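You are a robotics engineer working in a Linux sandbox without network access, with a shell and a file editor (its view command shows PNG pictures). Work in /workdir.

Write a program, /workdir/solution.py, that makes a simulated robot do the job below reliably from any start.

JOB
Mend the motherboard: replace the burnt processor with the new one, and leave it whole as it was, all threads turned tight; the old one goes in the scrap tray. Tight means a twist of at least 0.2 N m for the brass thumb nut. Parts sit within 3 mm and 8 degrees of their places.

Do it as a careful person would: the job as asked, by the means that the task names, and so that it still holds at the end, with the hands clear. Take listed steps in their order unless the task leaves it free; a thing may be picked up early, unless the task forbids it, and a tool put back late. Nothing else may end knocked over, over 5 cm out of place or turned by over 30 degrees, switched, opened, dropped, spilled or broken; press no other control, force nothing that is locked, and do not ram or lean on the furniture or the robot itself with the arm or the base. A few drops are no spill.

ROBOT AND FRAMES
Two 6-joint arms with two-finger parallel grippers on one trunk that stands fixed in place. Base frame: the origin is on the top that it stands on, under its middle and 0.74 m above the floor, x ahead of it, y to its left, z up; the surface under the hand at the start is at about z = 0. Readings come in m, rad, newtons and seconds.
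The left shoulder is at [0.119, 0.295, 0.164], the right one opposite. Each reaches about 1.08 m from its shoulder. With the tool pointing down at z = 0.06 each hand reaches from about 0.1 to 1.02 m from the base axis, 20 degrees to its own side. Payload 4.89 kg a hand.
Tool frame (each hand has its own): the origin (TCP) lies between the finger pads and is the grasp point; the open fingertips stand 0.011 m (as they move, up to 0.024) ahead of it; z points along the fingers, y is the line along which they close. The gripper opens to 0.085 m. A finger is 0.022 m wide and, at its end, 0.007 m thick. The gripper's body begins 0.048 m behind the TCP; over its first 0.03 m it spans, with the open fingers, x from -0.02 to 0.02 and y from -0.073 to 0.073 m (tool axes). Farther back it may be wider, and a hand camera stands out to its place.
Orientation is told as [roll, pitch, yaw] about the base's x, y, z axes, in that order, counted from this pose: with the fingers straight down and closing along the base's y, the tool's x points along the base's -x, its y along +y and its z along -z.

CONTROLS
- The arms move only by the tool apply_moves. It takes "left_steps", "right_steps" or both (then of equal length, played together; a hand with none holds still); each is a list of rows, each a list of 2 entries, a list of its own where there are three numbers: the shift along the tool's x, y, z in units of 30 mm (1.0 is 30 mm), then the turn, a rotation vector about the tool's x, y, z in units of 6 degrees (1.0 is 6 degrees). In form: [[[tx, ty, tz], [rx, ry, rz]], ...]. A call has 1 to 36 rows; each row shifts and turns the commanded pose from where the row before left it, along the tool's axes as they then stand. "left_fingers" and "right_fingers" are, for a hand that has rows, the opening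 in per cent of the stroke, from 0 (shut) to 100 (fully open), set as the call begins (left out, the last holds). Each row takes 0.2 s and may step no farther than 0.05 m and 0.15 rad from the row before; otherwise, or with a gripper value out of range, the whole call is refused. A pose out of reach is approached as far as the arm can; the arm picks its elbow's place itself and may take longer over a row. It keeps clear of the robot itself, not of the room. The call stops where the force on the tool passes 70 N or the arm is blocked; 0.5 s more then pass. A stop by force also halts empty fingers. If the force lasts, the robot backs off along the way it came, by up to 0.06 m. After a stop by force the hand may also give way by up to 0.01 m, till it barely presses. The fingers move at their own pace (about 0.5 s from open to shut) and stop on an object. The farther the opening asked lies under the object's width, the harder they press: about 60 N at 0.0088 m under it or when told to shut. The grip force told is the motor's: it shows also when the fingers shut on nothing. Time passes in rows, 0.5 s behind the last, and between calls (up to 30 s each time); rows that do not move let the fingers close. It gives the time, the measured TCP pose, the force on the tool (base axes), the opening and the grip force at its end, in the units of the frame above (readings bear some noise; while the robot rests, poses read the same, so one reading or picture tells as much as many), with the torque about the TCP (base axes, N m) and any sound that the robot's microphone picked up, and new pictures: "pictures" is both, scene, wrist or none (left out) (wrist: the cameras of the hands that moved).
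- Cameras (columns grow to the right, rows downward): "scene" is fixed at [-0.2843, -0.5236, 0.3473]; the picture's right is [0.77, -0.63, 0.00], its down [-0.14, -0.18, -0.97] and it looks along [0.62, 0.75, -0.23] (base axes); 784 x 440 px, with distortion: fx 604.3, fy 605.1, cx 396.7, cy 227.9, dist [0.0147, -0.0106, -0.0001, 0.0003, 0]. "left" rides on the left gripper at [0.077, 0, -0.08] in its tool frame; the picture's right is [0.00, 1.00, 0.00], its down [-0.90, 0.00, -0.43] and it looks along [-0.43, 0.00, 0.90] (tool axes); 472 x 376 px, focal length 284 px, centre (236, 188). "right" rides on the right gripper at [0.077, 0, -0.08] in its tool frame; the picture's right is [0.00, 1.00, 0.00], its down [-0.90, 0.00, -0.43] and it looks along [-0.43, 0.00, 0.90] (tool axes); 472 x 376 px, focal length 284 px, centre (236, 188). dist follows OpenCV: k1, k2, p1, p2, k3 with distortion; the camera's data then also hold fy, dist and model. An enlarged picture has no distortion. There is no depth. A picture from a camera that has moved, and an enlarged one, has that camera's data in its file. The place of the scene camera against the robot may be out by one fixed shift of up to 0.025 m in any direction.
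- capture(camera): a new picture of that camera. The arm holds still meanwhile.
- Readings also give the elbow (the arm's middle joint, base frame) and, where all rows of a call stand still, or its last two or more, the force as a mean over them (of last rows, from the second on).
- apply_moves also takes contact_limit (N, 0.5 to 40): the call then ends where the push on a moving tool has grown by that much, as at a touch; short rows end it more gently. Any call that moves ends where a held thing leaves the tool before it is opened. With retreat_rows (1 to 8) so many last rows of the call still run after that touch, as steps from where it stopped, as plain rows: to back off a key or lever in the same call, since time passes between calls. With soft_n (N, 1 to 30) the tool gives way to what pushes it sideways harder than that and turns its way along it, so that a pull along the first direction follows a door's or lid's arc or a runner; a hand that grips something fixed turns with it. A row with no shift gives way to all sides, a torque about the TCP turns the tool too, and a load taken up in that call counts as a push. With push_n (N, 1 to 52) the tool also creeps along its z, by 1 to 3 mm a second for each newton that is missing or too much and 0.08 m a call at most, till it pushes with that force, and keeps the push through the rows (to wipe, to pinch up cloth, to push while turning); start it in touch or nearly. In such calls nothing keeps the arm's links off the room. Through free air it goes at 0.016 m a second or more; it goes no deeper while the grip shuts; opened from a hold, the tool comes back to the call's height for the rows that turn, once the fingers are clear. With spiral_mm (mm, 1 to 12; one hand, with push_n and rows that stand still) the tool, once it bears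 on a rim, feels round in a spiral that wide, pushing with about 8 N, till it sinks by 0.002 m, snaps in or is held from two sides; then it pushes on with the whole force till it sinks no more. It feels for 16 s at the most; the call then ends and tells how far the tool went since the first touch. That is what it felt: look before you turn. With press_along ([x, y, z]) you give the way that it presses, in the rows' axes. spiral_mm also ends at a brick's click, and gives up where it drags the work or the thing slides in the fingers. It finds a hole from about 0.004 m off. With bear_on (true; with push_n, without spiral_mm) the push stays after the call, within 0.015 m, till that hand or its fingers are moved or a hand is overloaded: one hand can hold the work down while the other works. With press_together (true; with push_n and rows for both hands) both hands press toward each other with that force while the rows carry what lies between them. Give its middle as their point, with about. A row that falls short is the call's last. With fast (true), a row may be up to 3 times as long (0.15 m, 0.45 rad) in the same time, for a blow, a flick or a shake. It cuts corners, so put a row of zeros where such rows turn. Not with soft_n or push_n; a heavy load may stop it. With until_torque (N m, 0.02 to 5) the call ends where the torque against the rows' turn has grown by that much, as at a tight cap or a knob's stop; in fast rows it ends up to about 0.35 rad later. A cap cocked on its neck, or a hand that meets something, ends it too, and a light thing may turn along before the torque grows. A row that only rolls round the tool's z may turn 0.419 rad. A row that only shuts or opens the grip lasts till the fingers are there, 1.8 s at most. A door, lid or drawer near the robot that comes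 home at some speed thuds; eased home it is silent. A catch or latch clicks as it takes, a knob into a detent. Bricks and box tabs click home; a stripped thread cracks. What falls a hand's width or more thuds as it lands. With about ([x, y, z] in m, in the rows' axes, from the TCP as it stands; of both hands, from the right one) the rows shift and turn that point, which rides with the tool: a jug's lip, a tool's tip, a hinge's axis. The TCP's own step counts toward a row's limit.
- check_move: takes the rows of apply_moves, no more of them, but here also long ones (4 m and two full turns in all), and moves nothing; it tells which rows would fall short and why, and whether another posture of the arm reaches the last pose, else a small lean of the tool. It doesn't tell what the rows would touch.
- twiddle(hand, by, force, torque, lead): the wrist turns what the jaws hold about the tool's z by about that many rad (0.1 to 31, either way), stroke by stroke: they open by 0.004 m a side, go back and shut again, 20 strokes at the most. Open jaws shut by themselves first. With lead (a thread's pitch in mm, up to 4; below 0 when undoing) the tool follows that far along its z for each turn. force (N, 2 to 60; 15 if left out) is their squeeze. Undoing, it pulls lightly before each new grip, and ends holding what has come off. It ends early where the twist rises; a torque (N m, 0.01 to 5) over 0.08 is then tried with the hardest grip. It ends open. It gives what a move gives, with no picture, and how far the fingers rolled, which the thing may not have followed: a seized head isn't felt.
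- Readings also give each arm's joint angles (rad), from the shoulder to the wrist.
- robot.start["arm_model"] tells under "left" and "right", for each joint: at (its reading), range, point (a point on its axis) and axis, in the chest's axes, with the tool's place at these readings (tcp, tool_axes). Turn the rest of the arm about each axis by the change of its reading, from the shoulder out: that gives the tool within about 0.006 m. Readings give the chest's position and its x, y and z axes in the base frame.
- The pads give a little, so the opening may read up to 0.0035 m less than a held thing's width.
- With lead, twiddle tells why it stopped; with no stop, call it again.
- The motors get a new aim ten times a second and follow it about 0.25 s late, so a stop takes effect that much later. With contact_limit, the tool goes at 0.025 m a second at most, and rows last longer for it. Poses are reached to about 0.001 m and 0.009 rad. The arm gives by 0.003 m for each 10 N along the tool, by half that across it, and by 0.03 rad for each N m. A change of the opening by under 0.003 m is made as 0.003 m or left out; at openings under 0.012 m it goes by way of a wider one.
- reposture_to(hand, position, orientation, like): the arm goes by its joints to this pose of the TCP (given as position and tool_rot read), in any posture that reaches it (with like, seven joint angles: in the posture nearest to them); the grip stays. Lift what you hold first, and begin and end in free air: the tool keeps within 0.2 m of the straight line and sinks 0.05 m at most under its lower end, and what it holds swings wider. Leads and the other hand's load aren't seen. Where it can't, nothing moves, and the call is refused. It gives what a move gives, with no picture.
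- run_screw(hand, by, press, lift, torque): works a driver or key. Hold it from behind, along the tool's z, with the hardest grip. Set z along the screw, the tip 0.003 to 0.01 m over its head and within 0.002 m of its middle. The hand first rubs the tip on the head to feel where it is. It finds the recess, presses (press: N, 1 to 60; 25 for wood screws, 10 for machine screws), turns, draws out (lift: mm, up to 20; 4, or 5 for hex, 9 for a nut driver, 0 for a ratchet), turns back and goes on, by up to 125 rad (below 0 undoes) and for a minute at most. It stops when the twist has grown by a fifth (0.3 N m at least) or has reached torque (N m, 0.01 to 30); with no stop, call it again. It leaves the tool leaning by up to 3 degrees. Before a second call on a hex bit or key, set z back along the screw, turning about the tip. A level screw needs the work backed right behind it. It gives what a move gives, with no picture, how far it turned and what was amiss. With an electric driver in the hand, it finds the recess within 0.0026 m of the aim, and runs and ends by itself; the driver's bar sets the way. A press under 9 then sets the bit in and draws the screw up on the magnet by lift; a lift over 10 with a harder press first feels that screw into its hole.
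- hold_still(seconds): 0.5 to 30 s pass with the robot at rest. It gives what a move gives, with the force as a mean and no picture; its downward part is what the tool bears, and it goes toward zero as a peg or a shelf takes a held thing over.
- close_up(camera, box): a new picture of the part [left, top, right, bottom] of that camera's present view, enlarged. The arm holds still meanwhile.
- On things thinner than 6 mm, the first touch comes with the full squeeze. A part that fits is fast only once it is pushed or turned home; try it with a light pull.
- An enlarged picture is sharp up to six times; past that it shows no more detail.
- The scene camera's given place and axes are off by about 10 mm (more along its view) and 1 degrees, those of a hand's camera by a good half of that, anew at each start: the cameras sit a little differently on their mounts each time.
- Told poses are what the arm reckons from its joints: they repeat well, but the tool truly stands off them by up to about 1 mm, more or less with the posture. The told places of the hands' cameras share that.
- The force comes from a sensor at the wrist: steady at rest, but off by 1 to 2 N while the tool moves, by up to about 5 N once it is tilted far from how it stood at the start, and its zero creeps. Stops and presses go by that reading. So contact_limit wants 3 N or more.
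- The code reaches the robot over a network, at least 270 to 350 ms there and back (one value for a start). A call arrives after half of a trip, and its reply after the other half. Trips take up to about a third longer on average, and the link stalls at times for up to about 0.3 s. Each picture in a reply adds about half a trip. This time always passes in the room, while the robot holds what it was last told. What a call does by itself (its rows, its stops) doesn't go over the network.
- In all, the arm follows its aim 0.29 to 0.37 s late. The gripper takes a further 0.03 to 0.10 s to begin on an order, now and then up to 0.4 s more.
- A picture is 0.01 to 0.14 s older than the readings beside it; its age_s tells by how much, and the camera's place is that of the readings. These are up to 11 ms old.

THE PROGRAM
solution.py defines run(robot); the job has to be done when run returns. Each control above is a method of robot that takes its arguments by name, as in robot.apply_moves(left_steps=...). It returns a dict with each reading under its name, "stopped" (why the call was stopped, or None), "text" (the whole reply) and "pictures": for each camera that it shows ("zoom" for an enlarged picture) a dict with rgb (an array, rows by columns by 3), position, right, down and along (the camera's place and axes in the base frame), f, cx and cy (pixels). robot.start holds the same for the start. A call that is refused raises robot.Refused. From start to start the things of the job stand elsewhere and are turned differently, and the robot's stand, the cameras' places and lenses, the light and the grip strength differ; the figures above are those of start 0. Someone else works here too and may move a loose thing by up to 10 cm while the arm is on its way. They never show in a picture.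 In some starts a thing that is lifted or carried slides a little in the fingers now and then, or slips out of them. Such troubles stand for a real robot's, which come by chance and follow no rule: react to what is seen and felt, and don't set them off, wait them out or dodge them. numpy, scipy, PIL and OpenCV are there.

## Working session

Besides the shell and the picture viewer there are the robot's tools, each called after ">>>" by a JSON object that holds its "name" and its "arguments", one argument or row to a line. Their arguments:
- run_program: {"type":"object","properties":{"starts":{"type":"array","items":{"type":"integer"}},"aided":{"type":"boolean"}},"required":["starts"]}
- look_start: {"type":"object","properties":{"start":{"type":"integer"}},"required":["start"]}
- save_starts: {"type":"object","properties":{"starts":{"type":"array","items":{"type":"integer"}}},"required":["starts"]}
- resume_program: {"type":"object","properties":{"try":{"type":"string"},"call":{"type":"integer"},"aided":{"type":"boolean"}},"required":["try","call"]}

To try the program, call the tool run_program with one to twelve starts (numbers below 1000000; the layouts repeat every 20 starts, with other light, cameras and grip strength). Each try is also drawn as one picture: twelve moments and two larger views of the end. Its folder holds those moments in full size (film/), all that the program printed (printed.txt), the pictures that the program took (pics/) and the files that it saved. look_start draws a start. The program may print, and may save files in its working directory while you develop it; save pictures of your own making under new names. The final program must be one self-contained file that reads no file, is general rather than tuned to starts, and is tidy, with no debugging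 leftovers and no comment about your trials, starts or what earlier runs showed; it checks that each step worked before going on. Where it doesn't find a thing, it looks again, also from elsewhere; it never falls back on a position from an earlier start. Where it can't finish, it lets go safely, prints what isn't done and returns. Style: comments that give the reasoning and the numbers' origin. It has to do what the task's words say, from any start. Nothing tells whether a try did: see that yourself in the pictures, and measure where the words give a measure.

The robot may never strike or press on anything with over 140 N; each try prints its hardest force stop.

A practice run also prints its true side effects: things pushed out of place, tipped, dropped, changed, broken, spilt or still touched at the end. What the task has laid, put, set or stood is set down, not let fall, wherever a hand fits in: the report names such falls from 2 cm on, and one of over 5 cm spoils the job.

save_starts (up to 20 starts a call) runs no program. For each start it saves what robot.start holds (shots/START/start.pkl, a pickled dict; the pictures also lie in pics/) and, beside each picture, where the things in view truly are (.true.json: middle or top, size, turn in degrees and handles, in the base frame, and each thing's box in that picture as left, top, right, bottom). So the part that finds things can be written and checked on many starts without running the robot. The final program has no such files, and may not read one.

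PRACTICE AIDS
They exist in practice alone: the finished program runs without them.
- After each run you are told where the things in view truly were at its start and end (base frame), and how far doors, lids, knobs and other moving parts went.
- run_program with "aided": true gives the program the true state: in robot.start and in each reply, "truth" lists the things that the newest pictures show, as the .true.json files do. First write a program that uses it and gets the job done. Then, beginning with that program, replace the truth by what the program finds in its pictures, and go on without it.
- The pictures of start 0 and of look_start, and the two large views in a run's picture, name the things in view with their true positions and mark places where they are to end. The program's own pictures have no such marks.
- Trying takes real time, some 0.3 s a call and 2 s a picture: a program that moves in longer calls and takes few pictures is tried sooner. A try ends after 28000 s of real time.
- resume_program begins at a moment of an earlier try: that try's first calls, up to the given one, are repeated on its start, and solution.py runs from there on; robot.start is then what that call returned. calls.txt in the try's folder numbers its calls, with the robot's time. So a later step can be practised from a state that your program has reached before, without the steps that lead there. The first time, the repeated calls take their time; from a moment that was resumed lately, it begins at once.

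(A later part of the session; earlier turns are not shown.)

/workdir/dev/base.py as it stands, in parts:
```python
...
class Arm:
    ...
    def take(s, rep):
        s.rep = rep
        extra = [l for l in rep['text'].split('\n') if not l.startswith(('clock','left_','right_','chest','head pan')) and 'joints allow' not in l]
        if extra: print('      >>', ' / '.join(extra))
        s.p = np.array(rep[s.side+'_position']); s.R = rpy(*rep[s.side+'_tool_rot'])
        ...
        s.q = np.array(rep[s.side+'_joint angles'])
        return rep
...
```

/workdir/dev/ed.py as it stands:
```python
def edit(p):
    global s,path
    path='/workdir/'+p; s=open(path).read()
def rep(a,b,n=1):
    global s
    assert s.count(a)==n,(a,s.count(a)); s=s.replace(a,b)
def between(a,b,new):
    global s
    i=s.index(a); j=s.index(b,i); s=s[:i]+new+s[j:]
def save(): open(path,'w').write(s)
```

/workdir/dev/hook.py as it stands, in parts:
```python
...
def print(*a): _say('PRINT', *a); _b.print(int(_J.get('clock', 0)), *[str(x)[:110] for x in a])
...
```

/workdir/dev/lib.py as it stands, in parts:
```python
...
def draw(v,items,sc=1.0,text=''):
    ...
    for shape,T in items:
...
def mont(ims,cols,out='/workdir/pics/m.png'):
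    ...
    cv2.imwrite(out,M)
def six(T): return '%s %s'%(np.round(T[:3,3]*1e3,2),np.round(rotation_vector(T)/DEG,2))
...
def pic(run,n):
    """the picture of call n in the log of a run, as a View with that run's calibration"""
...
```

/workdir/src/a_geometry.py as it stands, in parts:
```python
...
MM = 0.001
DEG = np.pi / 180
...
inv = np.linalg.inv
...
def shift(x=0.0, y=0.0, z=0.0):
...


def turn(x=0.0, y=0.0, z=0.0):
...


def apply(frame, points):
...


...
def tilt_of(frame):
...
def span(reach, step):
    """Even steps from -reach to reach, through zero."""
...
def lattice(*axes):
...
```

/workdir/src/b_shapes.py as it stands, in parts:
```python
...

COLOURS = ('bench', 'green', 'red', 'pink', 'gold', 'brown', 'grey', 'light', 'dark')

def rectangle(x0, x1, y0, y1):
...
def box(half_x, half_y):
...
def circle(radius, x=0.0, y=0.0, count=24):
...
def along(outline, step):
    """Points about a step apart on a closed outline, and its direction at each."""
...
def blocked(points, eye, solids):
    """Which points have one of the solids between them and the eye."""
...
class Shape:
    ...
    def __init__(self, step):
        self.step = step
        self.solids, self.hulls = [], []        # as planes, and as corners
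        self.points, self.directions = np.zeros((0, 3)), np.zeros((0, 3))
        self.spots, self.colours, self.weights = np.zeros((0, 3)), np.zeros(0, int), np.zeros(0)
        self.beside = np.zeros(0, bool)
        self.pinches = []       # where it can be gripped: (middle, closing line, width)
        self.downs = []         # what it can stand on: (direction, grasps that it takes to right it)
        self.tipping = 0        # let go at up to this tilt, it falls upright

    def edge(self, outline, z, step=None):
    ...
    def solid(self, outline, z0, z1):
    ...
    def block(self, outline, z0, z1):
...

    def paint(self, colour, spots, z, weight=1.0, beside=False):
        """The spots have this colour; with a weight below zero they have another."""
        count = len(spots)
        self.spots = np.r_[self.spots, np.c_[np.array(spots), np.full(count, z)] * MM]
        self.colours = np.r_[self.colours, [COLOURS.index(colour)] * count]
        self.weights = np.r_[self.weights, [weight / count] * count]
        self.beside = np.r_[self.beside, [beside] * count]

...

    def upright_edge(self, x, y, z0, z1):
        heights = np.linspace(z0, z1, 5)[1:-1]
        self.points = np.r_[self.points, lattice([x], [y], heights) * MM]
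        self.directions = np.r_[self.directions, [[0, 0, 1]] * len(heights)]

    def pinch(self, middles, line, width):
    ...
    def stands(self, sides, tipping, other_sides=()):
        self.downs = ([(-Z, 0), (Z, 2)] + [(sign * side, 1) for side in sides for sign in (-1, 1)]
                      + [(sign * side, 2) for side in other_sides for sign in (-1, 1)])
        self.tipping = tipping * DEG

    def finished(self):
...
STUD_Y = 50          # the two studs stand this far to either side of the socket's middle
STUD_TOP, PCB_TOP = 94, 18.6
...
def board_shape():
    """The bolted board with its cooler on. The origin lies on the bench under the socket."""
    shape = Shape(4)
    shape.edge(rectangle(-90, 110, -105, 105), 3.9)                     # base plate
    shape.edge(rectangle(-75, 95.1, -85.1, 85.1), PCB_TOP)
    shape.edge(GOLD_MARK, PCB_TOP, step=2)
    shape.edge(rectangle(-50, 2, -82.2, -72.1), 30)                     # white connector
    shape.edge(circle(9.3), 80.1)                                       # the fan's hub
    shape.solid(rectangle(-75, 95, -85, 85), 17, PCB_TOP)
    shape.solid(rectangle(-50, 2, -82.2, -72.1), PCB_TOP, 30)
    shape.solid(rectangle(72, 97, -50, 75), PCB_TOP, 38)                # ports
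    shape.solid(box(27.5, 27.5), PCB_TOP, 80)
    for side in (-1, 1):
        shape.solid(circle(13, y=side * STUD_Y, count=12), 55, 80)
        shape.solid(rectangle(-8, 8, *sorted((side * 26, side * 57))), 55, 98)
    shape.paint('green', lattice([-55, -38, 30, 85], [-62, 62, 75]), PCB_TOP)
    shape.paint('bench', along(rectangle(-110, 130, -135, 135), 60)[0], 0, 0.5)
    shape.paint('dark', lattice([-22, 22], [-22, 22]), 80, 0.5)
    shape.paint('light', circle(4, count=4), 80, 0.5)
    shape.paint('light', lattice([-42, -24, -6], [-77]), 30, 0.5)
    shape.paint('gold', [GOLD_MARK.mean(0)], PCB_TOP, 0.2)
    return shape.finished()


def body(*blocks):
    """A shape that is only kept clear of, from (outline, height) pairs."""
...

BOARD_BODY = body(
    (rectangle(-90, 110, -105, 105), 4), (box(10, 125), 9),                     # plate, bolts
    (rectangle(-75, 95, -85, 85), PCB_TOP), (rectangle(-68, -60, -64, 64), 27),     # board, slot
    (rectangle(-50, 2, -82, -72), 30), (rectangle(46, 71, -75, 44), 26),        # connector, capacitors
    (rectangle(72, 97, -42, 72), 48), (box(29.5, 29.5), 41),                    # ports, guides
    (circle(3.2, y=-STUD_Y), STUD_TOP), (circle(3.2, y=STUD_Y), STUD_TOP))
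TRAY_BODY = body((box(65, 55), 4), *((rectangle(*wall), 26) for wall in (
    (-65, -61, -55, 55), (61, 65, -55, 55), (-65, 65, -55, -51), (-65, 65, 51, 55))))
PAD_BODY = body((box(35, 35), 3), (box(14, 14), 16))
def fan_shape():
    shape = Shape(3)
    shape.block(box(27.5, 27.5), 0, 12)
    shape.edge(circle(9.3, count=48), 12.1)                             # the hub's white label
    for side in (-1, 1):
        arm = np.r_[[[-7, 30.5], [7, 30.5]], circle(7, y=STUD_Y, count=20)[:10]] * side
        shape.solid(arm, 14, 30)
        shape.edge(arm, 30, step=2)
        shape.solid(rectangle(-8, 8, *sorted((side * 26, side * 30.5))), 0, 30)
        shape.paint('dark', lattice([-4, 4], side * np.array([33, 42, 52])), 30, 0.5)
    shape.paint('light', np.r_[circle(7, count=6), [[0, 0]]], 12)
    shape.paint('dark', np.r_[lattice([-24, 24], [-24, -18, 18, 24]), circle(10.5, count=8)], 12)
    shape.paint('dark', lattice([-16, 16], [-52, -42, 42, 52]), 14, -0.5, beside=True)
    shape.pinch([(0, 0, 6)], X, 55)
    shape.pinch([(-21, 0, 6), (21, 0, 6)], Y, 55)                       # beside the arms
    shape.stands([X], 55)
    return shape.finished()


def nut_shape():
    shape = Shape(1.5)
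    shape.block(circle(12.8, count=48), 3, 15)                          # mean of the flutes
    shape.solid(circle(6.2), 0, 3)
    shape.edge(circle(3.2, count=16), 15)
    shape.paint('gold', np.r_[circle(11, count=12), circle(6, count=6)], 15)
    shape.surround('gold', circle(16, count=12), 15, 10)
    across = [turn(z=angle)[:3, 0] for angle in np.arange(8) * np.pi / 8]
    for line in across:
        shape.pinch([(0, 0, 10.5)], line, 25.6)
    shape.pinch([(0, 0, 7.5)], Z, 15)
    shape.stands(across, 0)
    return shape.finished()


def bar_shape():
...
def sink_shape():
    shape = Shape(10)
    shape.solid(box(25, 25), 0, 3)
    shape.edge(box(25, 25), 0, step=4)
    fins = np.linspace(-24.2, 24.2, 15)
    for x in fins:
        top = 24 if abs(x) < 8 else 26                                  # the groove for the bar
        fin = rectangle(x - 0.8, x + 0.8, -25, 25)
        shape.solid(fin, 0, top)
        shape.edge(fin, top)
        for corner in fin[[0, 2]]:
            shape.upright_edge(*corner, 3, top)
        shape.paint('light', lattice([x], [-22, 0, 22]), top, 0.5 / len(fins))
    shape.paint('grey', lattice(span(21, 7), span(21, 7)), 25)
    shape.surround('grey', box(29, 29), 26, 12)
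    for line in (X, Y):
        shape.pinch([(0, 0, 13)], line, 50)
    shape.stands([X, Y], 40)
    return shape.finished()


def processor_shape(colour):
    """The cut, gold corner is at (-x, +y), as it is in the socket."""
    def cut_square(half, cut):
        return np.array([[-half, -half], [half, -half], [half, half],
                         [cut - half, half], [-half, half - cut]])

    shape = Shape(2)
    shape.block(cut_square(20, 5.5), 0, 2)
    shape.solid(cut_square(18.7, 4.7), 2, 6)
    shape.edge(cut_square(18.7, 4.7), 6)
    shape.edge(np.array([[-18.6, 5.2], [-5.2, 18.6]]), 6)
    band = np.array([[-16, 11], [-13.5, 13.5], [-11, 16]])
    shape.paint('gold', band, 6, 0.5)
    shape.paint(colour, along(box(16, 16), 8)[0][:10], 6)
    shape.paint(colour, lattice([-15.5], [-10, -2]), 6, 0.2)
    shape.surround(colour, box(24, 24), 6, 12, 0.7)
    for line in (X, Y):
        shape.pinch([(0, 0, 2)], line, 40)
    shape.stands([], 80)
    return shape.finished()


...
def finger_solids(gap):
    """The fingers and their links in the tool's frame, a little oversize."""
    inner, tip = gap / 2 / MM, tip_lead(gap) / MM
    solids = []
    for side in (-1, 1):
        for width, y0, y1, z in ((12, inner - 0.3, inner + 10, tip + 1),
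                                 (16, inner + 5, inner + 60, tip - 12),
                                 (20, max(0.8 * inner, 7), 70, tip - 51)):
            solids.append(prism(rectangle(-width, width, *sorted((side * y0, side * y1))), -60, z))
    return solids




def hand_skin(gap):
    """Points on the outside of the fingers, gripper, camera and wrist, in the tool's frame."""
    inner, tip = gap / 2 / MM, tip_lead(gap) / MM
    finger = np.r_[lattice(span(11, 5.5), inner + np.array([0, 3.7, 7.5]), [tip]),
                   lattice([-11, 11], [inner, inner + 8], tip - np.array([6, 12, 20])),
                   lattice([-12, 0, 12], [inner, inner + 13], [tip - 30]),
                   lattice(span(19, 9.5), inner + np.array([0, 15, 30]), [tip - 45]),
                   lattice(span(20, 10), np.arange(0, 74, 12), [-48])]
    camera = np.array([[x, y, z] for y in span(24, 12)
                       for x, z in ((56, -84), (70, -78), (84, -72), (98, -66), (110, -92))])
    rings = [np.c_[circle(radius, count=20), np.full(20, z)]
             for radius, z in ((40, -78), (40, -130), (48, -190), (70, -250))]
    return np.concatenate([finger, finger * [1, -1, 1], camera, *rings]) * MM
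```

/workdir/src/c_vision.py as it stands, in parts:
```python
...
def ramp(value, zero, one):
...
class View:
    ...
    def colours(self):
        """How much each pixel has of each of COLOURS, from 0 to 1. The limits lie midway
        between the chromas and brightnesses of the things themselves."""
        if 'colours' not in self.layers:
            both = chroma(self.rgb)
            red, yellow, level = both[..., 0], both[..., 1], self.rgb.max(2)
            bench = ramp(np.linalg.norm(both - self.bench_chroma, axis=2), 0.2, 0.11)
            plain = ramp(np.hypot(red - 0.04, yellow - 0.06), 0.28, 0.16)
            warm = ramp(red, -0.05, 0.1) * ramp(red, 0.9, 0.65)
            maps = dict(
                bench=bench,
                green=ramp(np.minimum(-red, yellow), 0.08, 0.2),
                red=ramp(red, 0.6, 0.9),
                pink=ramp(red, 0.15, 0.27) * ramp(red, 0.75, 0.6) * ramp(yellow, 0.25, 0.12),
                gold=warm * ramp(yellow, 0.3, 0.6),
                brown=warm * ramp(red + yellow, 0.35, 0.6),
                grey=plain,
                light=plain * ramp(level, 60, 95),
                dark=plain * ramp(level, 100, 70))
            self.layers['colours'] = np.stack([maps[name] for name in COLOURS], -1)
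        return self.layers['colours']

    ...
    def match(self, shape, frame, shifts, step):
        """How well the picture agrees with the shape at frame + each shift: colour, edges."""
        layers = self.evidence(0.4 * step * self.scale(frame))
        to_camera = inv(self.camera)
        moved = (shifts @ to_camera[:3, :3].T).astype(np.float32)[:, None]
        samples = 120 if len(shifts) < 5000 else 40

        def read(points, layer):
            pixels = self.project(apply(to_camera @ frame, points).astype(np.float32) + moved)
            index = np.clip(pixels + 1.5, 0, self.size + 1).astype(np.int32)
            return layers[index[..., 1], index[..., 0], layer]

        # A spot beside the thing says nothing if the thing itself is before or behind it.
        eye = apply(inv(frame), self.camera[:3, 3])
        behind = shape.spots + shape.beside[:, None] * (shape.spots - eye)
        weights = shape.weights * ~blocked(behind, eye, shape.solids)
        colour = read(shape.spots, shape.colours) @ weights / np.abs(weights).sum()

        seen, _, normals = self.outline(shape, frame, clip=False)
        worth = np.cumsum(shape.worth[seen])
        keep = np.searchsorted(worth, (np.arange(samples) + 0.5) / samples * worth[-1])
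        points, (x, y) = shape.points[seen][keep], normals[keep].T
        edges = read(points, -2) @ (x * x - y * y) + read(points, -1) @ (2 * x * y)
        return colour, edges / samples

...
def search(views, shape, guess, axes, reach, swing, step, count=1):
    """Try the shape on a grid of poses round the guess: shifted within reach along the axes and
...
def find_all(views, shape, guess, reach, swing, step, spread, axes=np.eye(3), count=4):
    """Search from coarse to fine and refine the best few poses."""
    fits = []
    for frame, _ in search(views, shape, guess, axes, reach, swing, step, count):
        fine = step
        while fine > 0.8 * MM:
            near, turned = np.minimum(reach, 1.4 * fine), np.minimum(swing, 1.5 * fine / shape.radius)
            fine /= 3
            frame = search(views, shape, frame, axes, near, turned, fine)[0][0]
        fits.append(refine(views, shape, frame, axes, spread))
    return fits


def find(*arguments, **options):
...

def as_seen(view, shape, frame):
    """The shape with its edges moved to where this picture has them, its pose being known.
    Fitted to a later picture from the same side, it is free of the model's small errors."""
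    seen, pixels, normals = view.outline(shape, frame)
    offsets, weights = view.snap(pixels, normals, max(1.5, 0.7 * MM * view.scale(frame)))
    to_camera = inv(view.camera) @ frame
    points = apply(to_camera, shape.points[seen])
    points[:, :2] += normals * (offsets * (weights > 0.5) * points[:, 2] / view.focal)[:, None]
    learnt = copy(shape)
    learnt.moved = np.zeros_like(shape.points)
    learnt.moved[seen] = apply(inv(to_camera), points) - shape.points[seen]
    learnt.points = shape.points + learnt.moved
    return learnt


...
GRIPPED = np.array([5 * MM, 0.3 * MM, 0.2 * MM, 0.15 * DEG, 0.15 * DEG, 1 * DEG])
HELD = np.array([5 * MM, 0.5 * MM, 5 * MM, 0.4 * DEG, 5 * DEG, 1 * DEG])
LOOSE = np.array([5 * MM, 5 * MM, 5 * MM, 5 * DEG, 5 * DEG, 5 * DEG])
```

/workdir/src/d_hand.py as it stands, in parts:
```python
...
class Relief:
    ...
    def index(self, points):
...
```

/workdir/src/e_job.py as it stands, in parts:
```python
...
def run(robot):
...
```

View /workdir/pics/m.png

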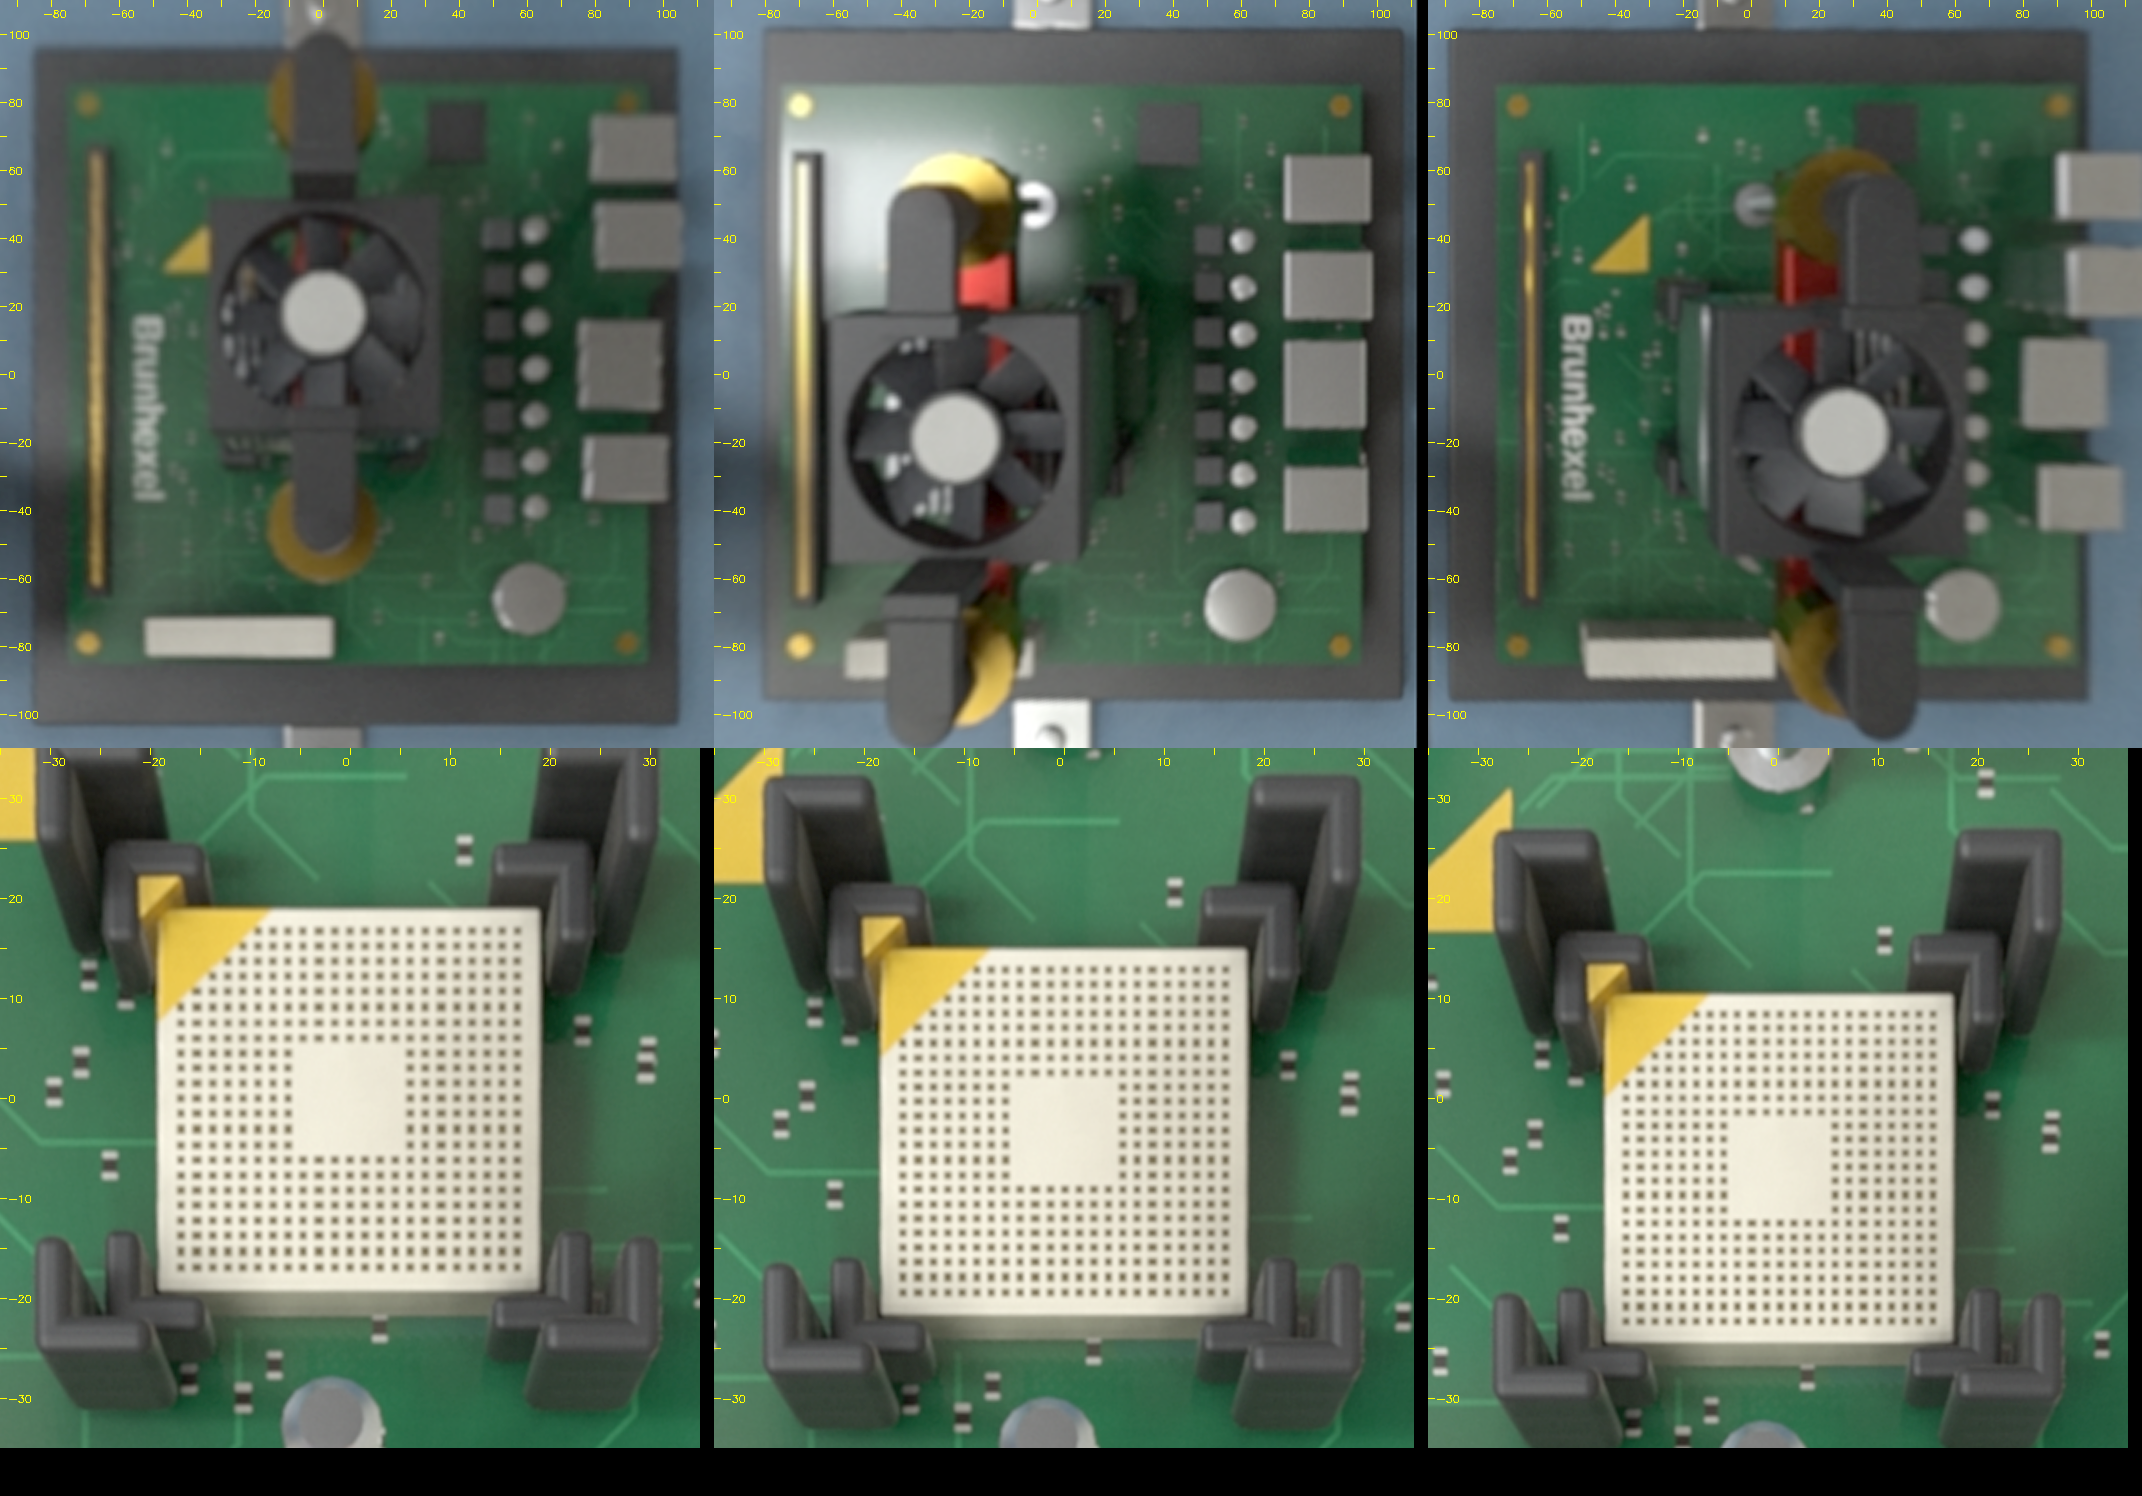

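```bash
cd /workdir && rm -rf src_v2 && cp -r src src_v2 && python3 - <<'E'
exec(open('/workdir/dev/ed.py').read())
edit('src/b_shapes.py')
rep("'gold', 'brown', 'grey'","'gold', 'brown', 'olive', 'grey'") if "'gold', 'brown', 'grey'" in s else None
rep("""        self.beside = np.zeros(0, bool)
""","""        self.facing = np.zeros((0, 3))          # of each spot; zero for those beside the thing
""")
rep("""        self.tipping = 0        # let go at up to this tilt, it falls upright
""","""        self.ways_up = [np.eye(4)]      # the same as turns, without those that look alike
        self.tipping = 0        # let go at up to this tilt, it falls upright
""")
between("    def paint(self, colour","    def upright_edge",'''    def paint(self, colour, spots, z, weight=1.0, facing=Z):
        """The spots have this colour; with a weight below zero they have another."""
        count = len(spots)
        self.spots = np.r_[self.spots, np.c_[np.array(spots), np.full(count, z)] * MM]
        self.colours = np.r_[self.colours, [COLOURS.index(colour)] * count]
        self.weights = np.r_[self.weights, [weight / count] * count]
        self.facing = np.r_[self.facing, np.broadcast_to(facing, (count, 3))]

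    def paint_sides(self, colour, outline, heights, step):
        """About a third of the sides faces up when the thing has fallen over."""
        spots, directions = along(outline, step)
        for z in heights:
            self.paint(colour, spots, z, 3 / len(heights), np.cross(np.c_[directions, 0 * spots[:, 0]], Z))

    def surround(self, colour, outline, height, step, weight=1.0):
        """The thing's colour ends within this outline, which keeps it from matching larger things."""
        for z in (0, height):
            self.paint(colour, along(outline, step)[0], z, -weight / 2, facing=0)

''')
rep("""        self.tipping = tipping * DEG
""","""        self.ways_up += [turn(x=np.pi)] + [turn(*np.cross(Z, side) * np.pi / 2)
                                           for side in (*sides[:2], *other_sides)]
        self.tipping = tipping * DEG
""")
between("BOARD_BODY = body(","TRAY_BODY",'''BOARD_BODY = body(
    (rectangle(-90, 110, -105, 105), 4), (box(10, 125), 9),                     # plate, bolts
    (rectangle(-75, 95, -85, 85), PCB_TOP), (rectangle(-69, -61, -64, 64), 27),     # board, slot
    (rectangle(-50, 2, -82, -72), 30), (rectangle(46, 65, -44, 44), 27),        # connector, capacitors
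    (circle(10.5, 60, -68), 23), (rectangle(72, 97, -40, 72), 48),              # cell, ports
    (box(19, 19), 26), *((box(7.5, 7.5) + corner, 40) for corner in box(21.5, 21.5)),   # socket, guides
    *((circle(radius, y=y), top) for y in (-STUD_Y, STUD_Y) for radius, top in ((5.5, 25), (3.2, STUD_TOP))))
''')
rep("""    shape.paint('dark', lattice([-16, 16], [-52, -42, 42, 52]), 14, -0.5, beside=True)
""","""    shape.paint('dark', lattice([-16, 16], [-52, -42, 42, 52]), 14, -0.5, facing=0)
    shape.paint('dark', np.r_[lattice([-24, 24], [-24, -18, 18, 24]), lattice([0], [-56, 0, 56])], 0,
                facing=-Z)
    shape.paint_sides('dark', box(27.5, 27.5), [6], 12)
""")
between("    shape.block(circle(12.8, count=48), 3, 15)","    across = ",'''    shape.block(circle(12.8, count=48), 5, 15)                          # mean of the flutes
    shape.solid(circle(6.4), 0, 5)
    shape.edge(circle(6.4), 0)
    for z in (0, 15):
        shape.edge(circle(3.2, count=16), z)
    shape.paint('gold', np.r_[circle(11, count=12), circle(6, count=6)], 15)
    shape.paint('gold', circle(11, count=12), 5, facing=-Z)
    shape.paint_sides('gold', circle(12.8), [7, 13], 4)
    shape.paint_sides('gold', circle(6.4, count=12), [2], 4)
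    shape.surround('gold', circle(16, count=12), 15, 10)
''')
rep("shape.pinch([(0, 0, 10.5)], line, 25.6)","shape.pinch([(0, 0, 10)], line, 25.6)")
rep("""    for side in (-1, 1):
        shape.edge(circle(3.9, y=side * STUD_Y, count=20), 10)
    shape.paint('red', lattice([-4.5, 4.5], [-56, -42, -28, -14, 0, 14, 28, 42, 56]), 10)
""","""    for z, facing in ((10, Z), (0, -Z)):
        shape.paint('red', lattice([-4.5, 4.5], span(56, 14)), z, facing=facing)
        for side in (-1, 1):
            shape.edge(circle(3.9, y=side * STUD_Y, count=20), z)
    shape.paint_sides('red', box(7, 59), [5], 14)
""")
rep("""    shape.surround('grey', box(29, 29), 26, 12)
""","""    shape.paint('light', lattice(span(21, 14), span(21, 14)), 0, facing=-Z)
    shape.paint_sides('grey', box(25, 25), [5, 21], 12)
    shape.surround('grey', box(29, 29), 26, 12)
""")
rep("def processor_shape(colour):","def processor_shape(colour, underside):")
rep("""    shape.surround(colour, box(24, 24), 6, 12, 0.7)
""","""    shape.paint(underside, lattice(span(16, 16), span(16, 16)), 0, facing=-Z)
    shape.surround(colour, box(24, 24), 6, 12, 0.7)
    shape.paint(underside, along(box(24, 24), 12)[0], 0, -0.7, facing=-Z)
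""")
rep("""    return solids




""","""    return solids


""")
rep("((40, -78), (40, -130), (48, -190), (70, -250))","((40, -78), (40, -130), (48, -190), (70, -250), (110, -330))")
save()
edit('src/a_geometry.py'); save()
edit('src/c_vision.py')
rep("gold=warm * ramp(yellow, 0.3, 0.6),","gold=ramp(red, -0.25, -0.1) * ramp(red, 0.9, 0.65) * ramp(yellow, 0.3, 0.6),")
rep("""                grey=plain,
""","""                olive=ramp(np.hypot(red + 0.04, yellow - 0.22), 0.17, 0.1),
                grey=plain,
""")
between("        # A spot beside the thing says nothing","        colour = read(",'''        # A spot beside the thing says nothing if the thing itself is before or behind it.
        # Nor does one on a steep face, which mirrors the bench.
        eye, beside = apply(inv(frame), self.camera[:3, 3]), ~shape.facing.any(1)
        counts = beside | (shape.facing @ frame[2, :3] > 0.4)
        spots = shape.spots[counts]
        weights = shape.weights[counts] * ~blocked(spots + beside[counts, None] * (spots - eye), eye, shape.solids)
''')
rep("colour = read(shape.spots, shape.colours) @ weights / np.abs(weights).sum()","colour = read(spots, shape.colours[counts]) @ weights / (np.abs(weights).sum() + 1e-6)")
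rep('''def as_seen(view''','''def lying(shape, way_up, place):
    """The shape's pose, that way up, with its middle over a place and its lowest point at it."""
    x, y, _ = apply(way_up, shape.middle)
    return shift(*place - np.array([x, y, apply(way_up, shape.skin)[:, 2].min()])) @ way_up


def find_anyhow(views, shape, period, place):
    """Find a thing near a place, whichever way up it is and whatever it leans on."""
    step, fits = shape.radius / 16 + 2 * MM, []
    for way_up in shape.ways_up:
        swing = period / 2 if abs(way_up[2, 2]) > 0.5 else np.pi
        for frame, _ in search(views, shape, lying(shape, way_up, place), np.eye(3),
                               (0.024, 0.024, 0.024), (0, 0, swing), step, count=2):
            fits.append(find(views, shape, frame, [2 * step] * 3, (36 * DEG, 36 * DEG, 2 * step / shape.radius),
                             step, LOOSE, count=2))
    return max(fits, key=merit)


def as_seen(view''')
rep("""HELD = np.array([5 * MM, 0.5 * MM, 5 * MM, 0.4 * DEG, 5 * DEG, 1 * DEG])
""","""HELD = np.array([0.3 * MM, 0.3 * MM, 0.3 * MM, 0.4 * DEG, 0.5 * DEG, 1 * DEG])
SLID = np.array([5 * MM, 0.5 * MM, 5 * MM, 0.4 * DEG, 5 * DEG, 1 * DEG])
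""")
save()
E
grep -n "COLOURS = " src/*.py; sed -i "s/'gold', 'brown', 'grey', 'light'/'gold', 'brown', 'olive', 'grey', 'light'/" src/*.py; grep -n "COLOURS = " src/*.py
cat > dev/t9.py <<'E'
exec(open('/workdir/dev/lib.py').read())
S=dict(sink=(sink_shape(),np.pi),fan=(fan_shape(),np.pi),nut=(nut_shape(),0),bar=(bar_shape(),np.pi),old=(processor_shape('brown','olive'),2*np.pi),new=(processor_shape('grey','green'),2*np.pi))
ims=[]
for name,r,ns,place in (('sink','016_start6',(280,283,286),(.478,-.37,0)),('sink','016_start6',(310,313,316),(.462,-.39,0.01)),('fan','016_start4',(78,83,88),(.21,.22,0)),('nut','016_start4',(165,162),(.35,-.2,0))):
    vs=[pic(r,n) for n in ns]; t=time.process_time(); sh,per=S[name]
    f=find_anyhow(vs,sh,per,np.array(place)); print(name,six(f.frame),apply(f.frame,sh.middle),'tilt %.1f'%(tilt_of(f.frame)/DEG),'col %.2f met %.2f'%(f.colour,f.met),'t %.0f'%(time.process_time()-t))
    for v in vs: ims.append(cv2.resize(draw(v,[(sh,f.frame)]),(590,470),interpolation=cv2.INTER_AREA))
mont(ims,3)
E
python3 dev/t9.py
```

```text
src/b_shapes.py:3:COLOURS = ('bench', 'green', 'red', 'pink', 'gold', 'brown', 'olive', 'grey', 'light', 'dark')
src/b_shapes.py:3:COLOURS = ('bench', 'green', 'red', 'pink', 'gold', 'brown', 'olive', 'grey', 'light', 'dark')
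Still running in the background as job /tmp/bash_jobs.1000/9ab3f949e703 (pid 5210).
```

View /workdir/pics/m.png

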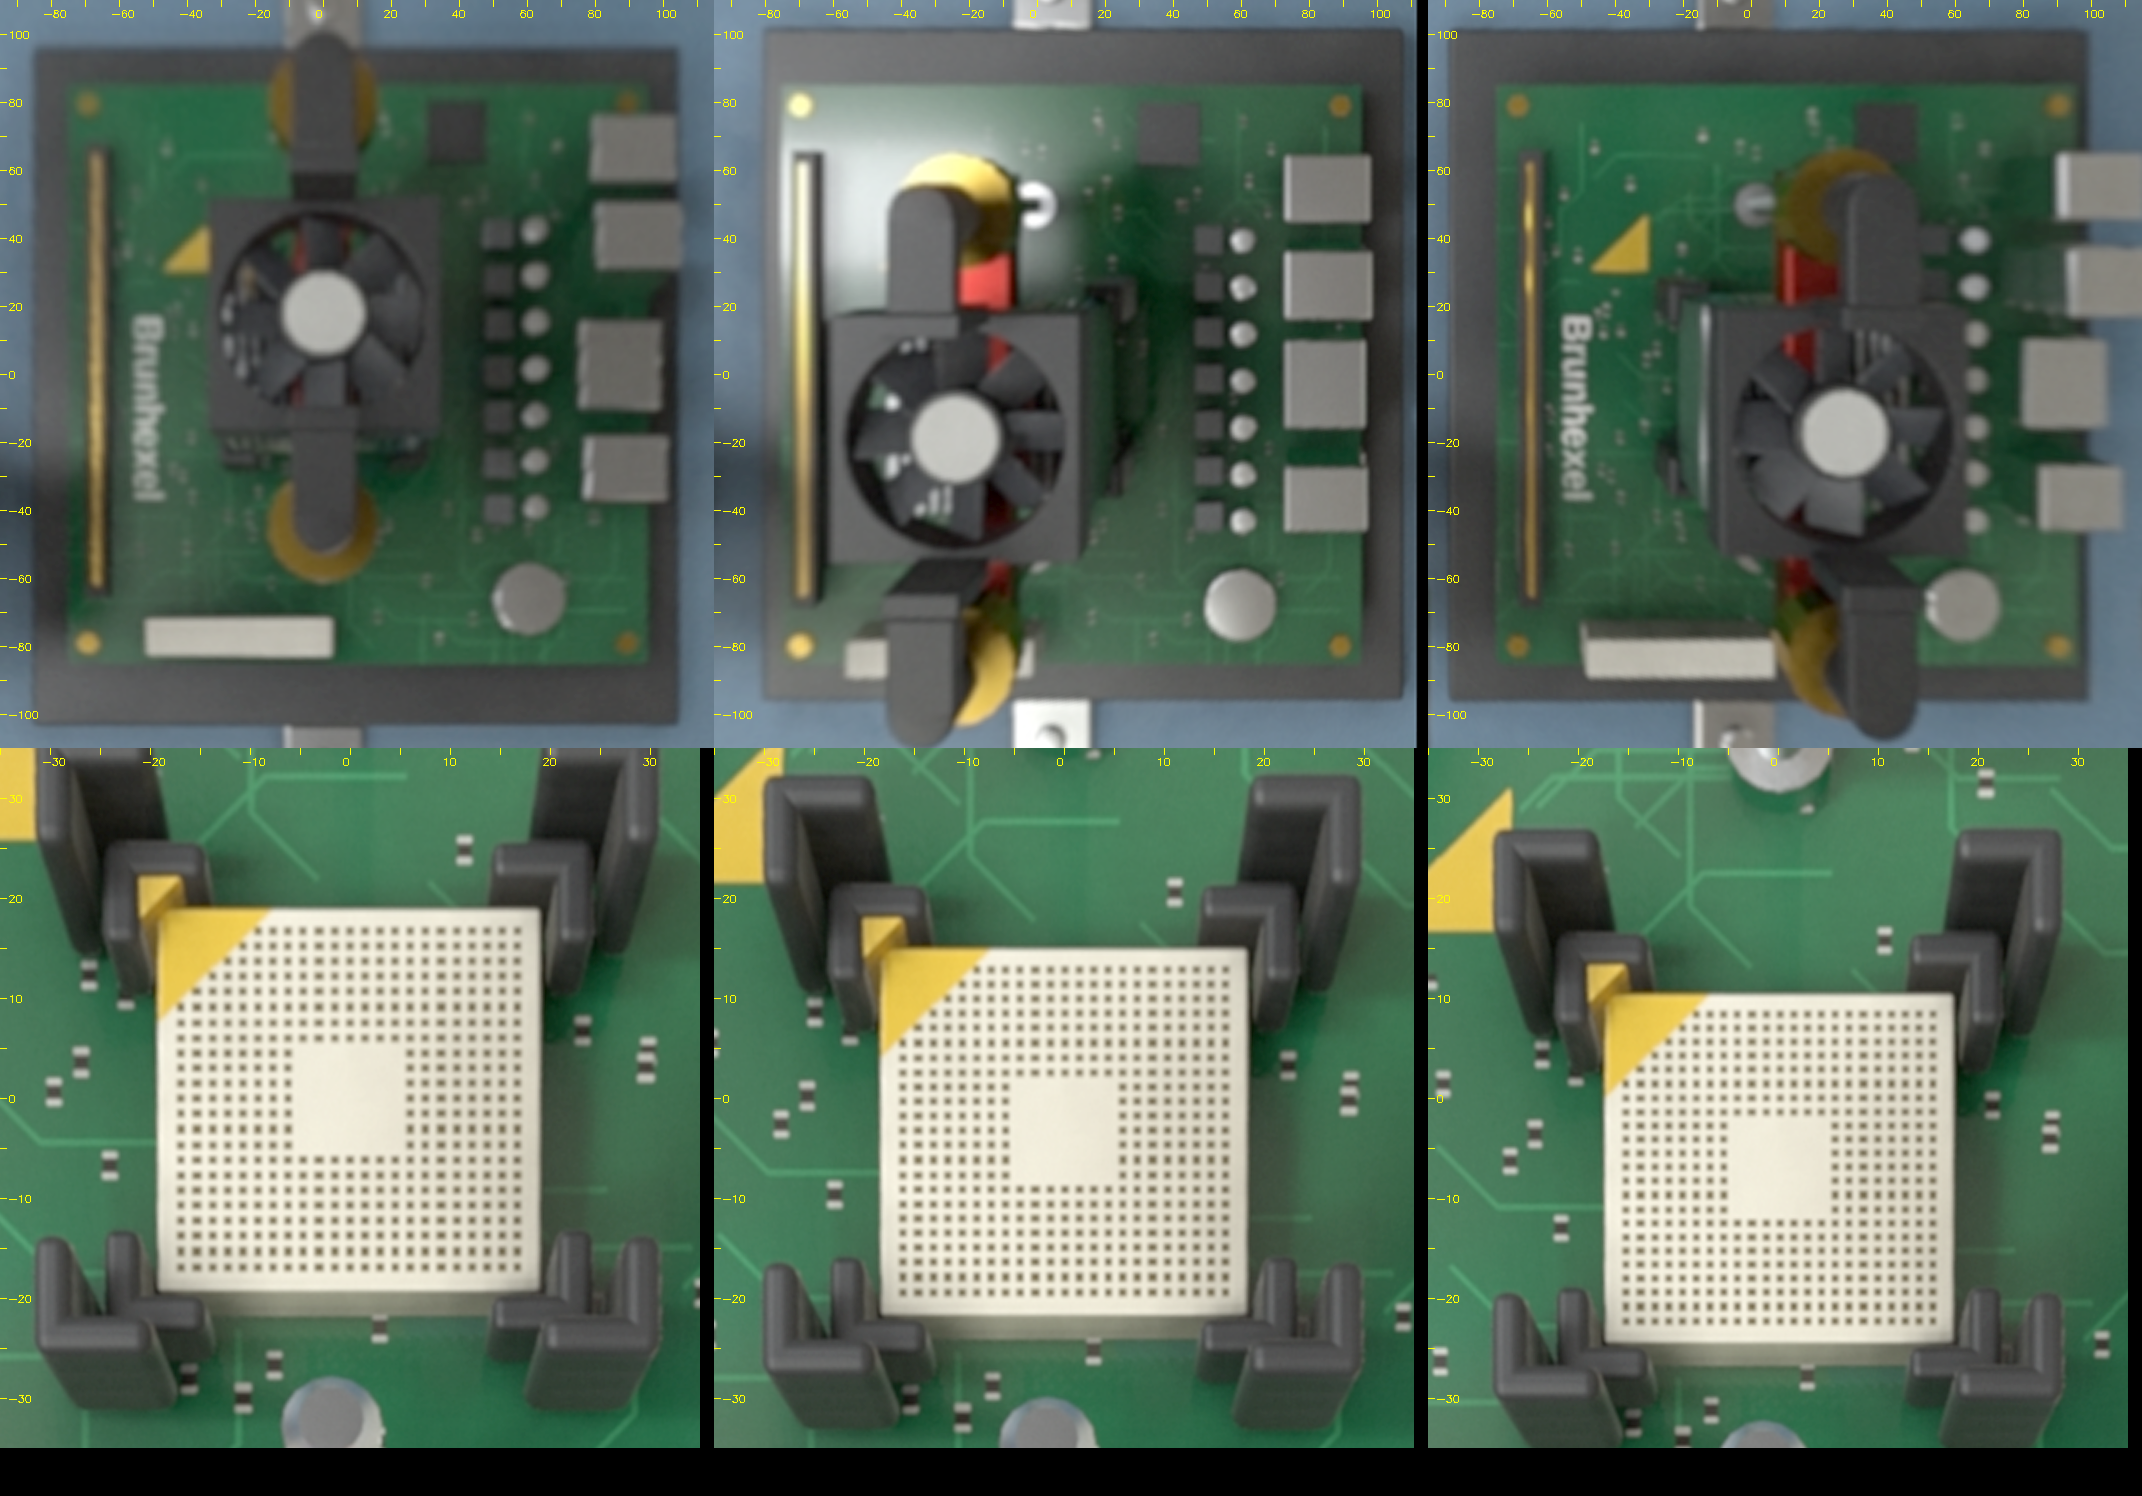

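```bash
cd /workdir && kill -- -$(cat /tmp/bash_jobs.1000/9ab3f949e703/pid); cat /tmp/bash_jobs.1000/9ab3f949e703/stdout | tail -5; cat > /tmp/p.py <<'E'
exec(open('/workdir/dev/lib.py').read())
import cProfile,pstats
sh=sink_shape(); vs=[pic('016_start6',n) for n in (280,283,286)]
print(len(sh.points),len(sh.spots),len(sh.solids),sh.radius,len(sh.ways_up))
g=lying(sh,sh.ways_up[2],np.array([.47,-.38,0])); step=sh.radius/16+.002
cProfile.run('r=search(vs,sh,g,np.eye(3),(.024,)*3,(0,0,np.pi),step,2)','/tmp/o'); pstats.Stats('/tmp/o').sort_stats('tottime').print_stats(6)
cProfile.run('find(vs,sh,r[0][0],[2*step]*3,(36*DEG,36*DEG,2*step/sh.radius),step,LOOSE,count=2)','/tmp/o'); pstats.Stats('/tmp/o').sort_stats('tottime').print_stats(8)
E
timeout 500 python3 /tmp/p.py 2>&1 | grep -v '^$' | cut -c1-150
```

```text
src/b_shapes.py:3:COLOURS = ('bench', 'green', 'red', 'pink', 'gold', 'brown', 'olive', 'grey', 'light', 'dark')
src/b_shapes.py:3:COLOURS = ('bench', 'green', 'red', 'pink', 'gold', 'brown', 'olive', 'grey', 'light', 'dark')
318 175 16 0.03714350548884691 4
Sun Jan  3 06:36:02 2027    /tmp/o
         60024 function calls in 2.505 seconds
   Ordered by: internal time
   List reduced from 152 to 6 due to restriction <6>
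   ncalls  tottime  percall  cumtime  percall filename:lineno(function)
      333    1.069    0.003    1.940    0.006 <string>:553(read)
      555    0.595    0.001    0.595    0.001 <string>:466(project)
     7651    0.164    0.000    0.164    0.000 {method 'reduce' of 'numpy.ufunc' objects}
        6    0.102    0.017    0.102    0.017 {GaussianBlur}
      225    0.092    0.000    0.183    0.001 <string>:143(blocked)
Sun Jan  3 06:36:46 2027    /tmp/o
         2350792 function calls in 44.240 seconds
   Ordered by: internal time
   List reduced from 162 to 8 due to restriction <8>
   ncalls  tottime  percall  cumtime  percall filename:lineno(function)
    13689   17.652    0.001   35.161    0.003 <string>:553(read)
    23247   12.028    0.001   12.028    0.001 <string>:466(project)
     9222    3.151    0.000    6.092    0.001 <string>:143(blocked)
   312155    2.900    0.000    2.900    0.000 {method 'reduce' of 'numpy.ufunc' objects}
     4563    0.886    0.000   43.621    0.010 <string>:546(match)
    61590    0.363    0.000    0.363    0.000 {method 'astype' of 'numpy.ndarray' objects}
```

```bash
cd /workdir && python3 - <<'E'
exec(open('/workdir/dev/ed.py').read())
edit('src/c_vision.py')
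between("        moved = (shifts @ to_camera","        # A spot beside",'''        moved = (to_camera[:3, :3] @ shifts.T).astype(np.float32)[..., None]
        samples = 120 if len(shifts) < 5000 else 40

        def cells(points):
            """Where the layers of each point's pixel begin, for each shift."""
            x, y, z = apply(to_camera @ frame, points).T.astype(np.float32)[:, None] + moved
            scale = np.float32(self.focal) / np.maximum(z, 1e-3)
            column, row = (np.clip(value * scale + float(centre + 1.5), 0, int(size + 1)).astype(np.int32)
                           for value, centre, size in zip((x, y), self.centre, self.size))
            return (row * layers.shape[1] + column) * layers.shape[2]

''')
rep("colour = read(spots, shape.colours[counts]) @ weights / (np.abs(weights).sum() + 1e-6)","colour = layers.take(cells(spots) + shape.colours[counts]) @ weights / (np.abs(weights).sum() + 1e-6)")
rep("""        points, (x, y) = shape.points[seen][keep], normals[keep].T
        edges = read(points, -2) @ (x * x - y * y) + read(points, -1) @ (2 * x * y)
""","""        index, (x, y) = cells(shape.points[seen][keep]) + len(COLOURS), normals[keep].T
        edges = layers.take(index) @ (x * x - y * y) + layers.take(index + 1) @ (2 * x * y)
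""")
rep("""            frame = search(views, shape, frame, axes, near, turned, fine)[0][0]
""","""            for about_one_axis in np.diag(turned)[turned > 0] if turned.any() else [turned]:
                frame = search(views, shape, frame, axes, near, about_one_axis, fine)[0][0]
""")
save()
E
timeout 500 python3 /tmp/p.py 2>&1 | grep -v '^$' | cut -c1-150; timeout 400 python3 dev/t9.py
```

```text
318 175 16 0.03714350548884691 4
Sun Jan  3 06:37:08 2027    /tmp/o
         61134 function calls in 0.817 seconds
   Ordered by: internal time
   List reduced from 154 to 6 due to restriction <6>
   ncalls  tottime  percall  cumtime  percall filename:lineno(function)
      333    0.167    0.001    0.167    0.001 {method 'take' of 'numpy.ndarray' objects}
     7651    0.160    0.000    0.160    0.000 {method 'reduce' of 'numpy.ufunc' objects}
        6    0.103    0.017    0.103    0.017 {GaussianBlur}
      225    0.081    0.000    0.169    0.001 <string>:143(blocked)
      222    0.069    0.000    0.102    0.000 <string>:553(cells)
      111    0.065    0.001    0.328    0.003 <string>:509(evidence)
Sun Jan  3 06:37:10 2027    /tmp/o
         428763 function calls in 1.824 seconds
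   Ordered by: internal time
   List reduced from 164 to 8 due to restriction <8>
   ncalls  tottime  percall  cumtime  percall filename:lineno(function)
    50691    0.500    0.000    0.500    0.000 {method 'reduce' of 'numpy.ufunc' objects}
     1494    0.473    0.000    0.945    0.001 <string>:143(blocked)
     2097    0.239    0.000    0.239    0.000 {method 'take' of 'numpy.ndarray' objects}
     1398    0.117    0.000    0.185    0.000 <string>:553(cells)
      699    0.084    0.000    1.650    0.002 <string>:546(match)
      699    0.051    0.000    0.129    0.000 <string>:509(evidence)
     4194    0.031    0.000    0.061    0.000 <string>:557(<genexpr>)
sink [ 469.84 -365.99   24.84] [ 69.19  69.25 -69.23] [ 0.4699 -0.379   0.0249] tilt 89.9 col 0.99 met 0.64 t 14
sink [ 469.82 -380.4    25.7 ] [165.67  70.    -0.33] [ 0.4698 -0.3804  0.0127] tilt 179.7 col 1.00 met 0.78 t 13
fan [199.73 230.04   0.11] [-0.55 -0.11  0.05] [0.1997 0.2302 0.0151] tilt 0.6 col 0.88 met 0.87 t 5
nut [ 343.69 -205.54   15.4 ] [45.68 78.21 11.97] [ 0.3506 -0.2084  0.0154] tilt 90.4 col 0.86 met 0.82 t 4
```

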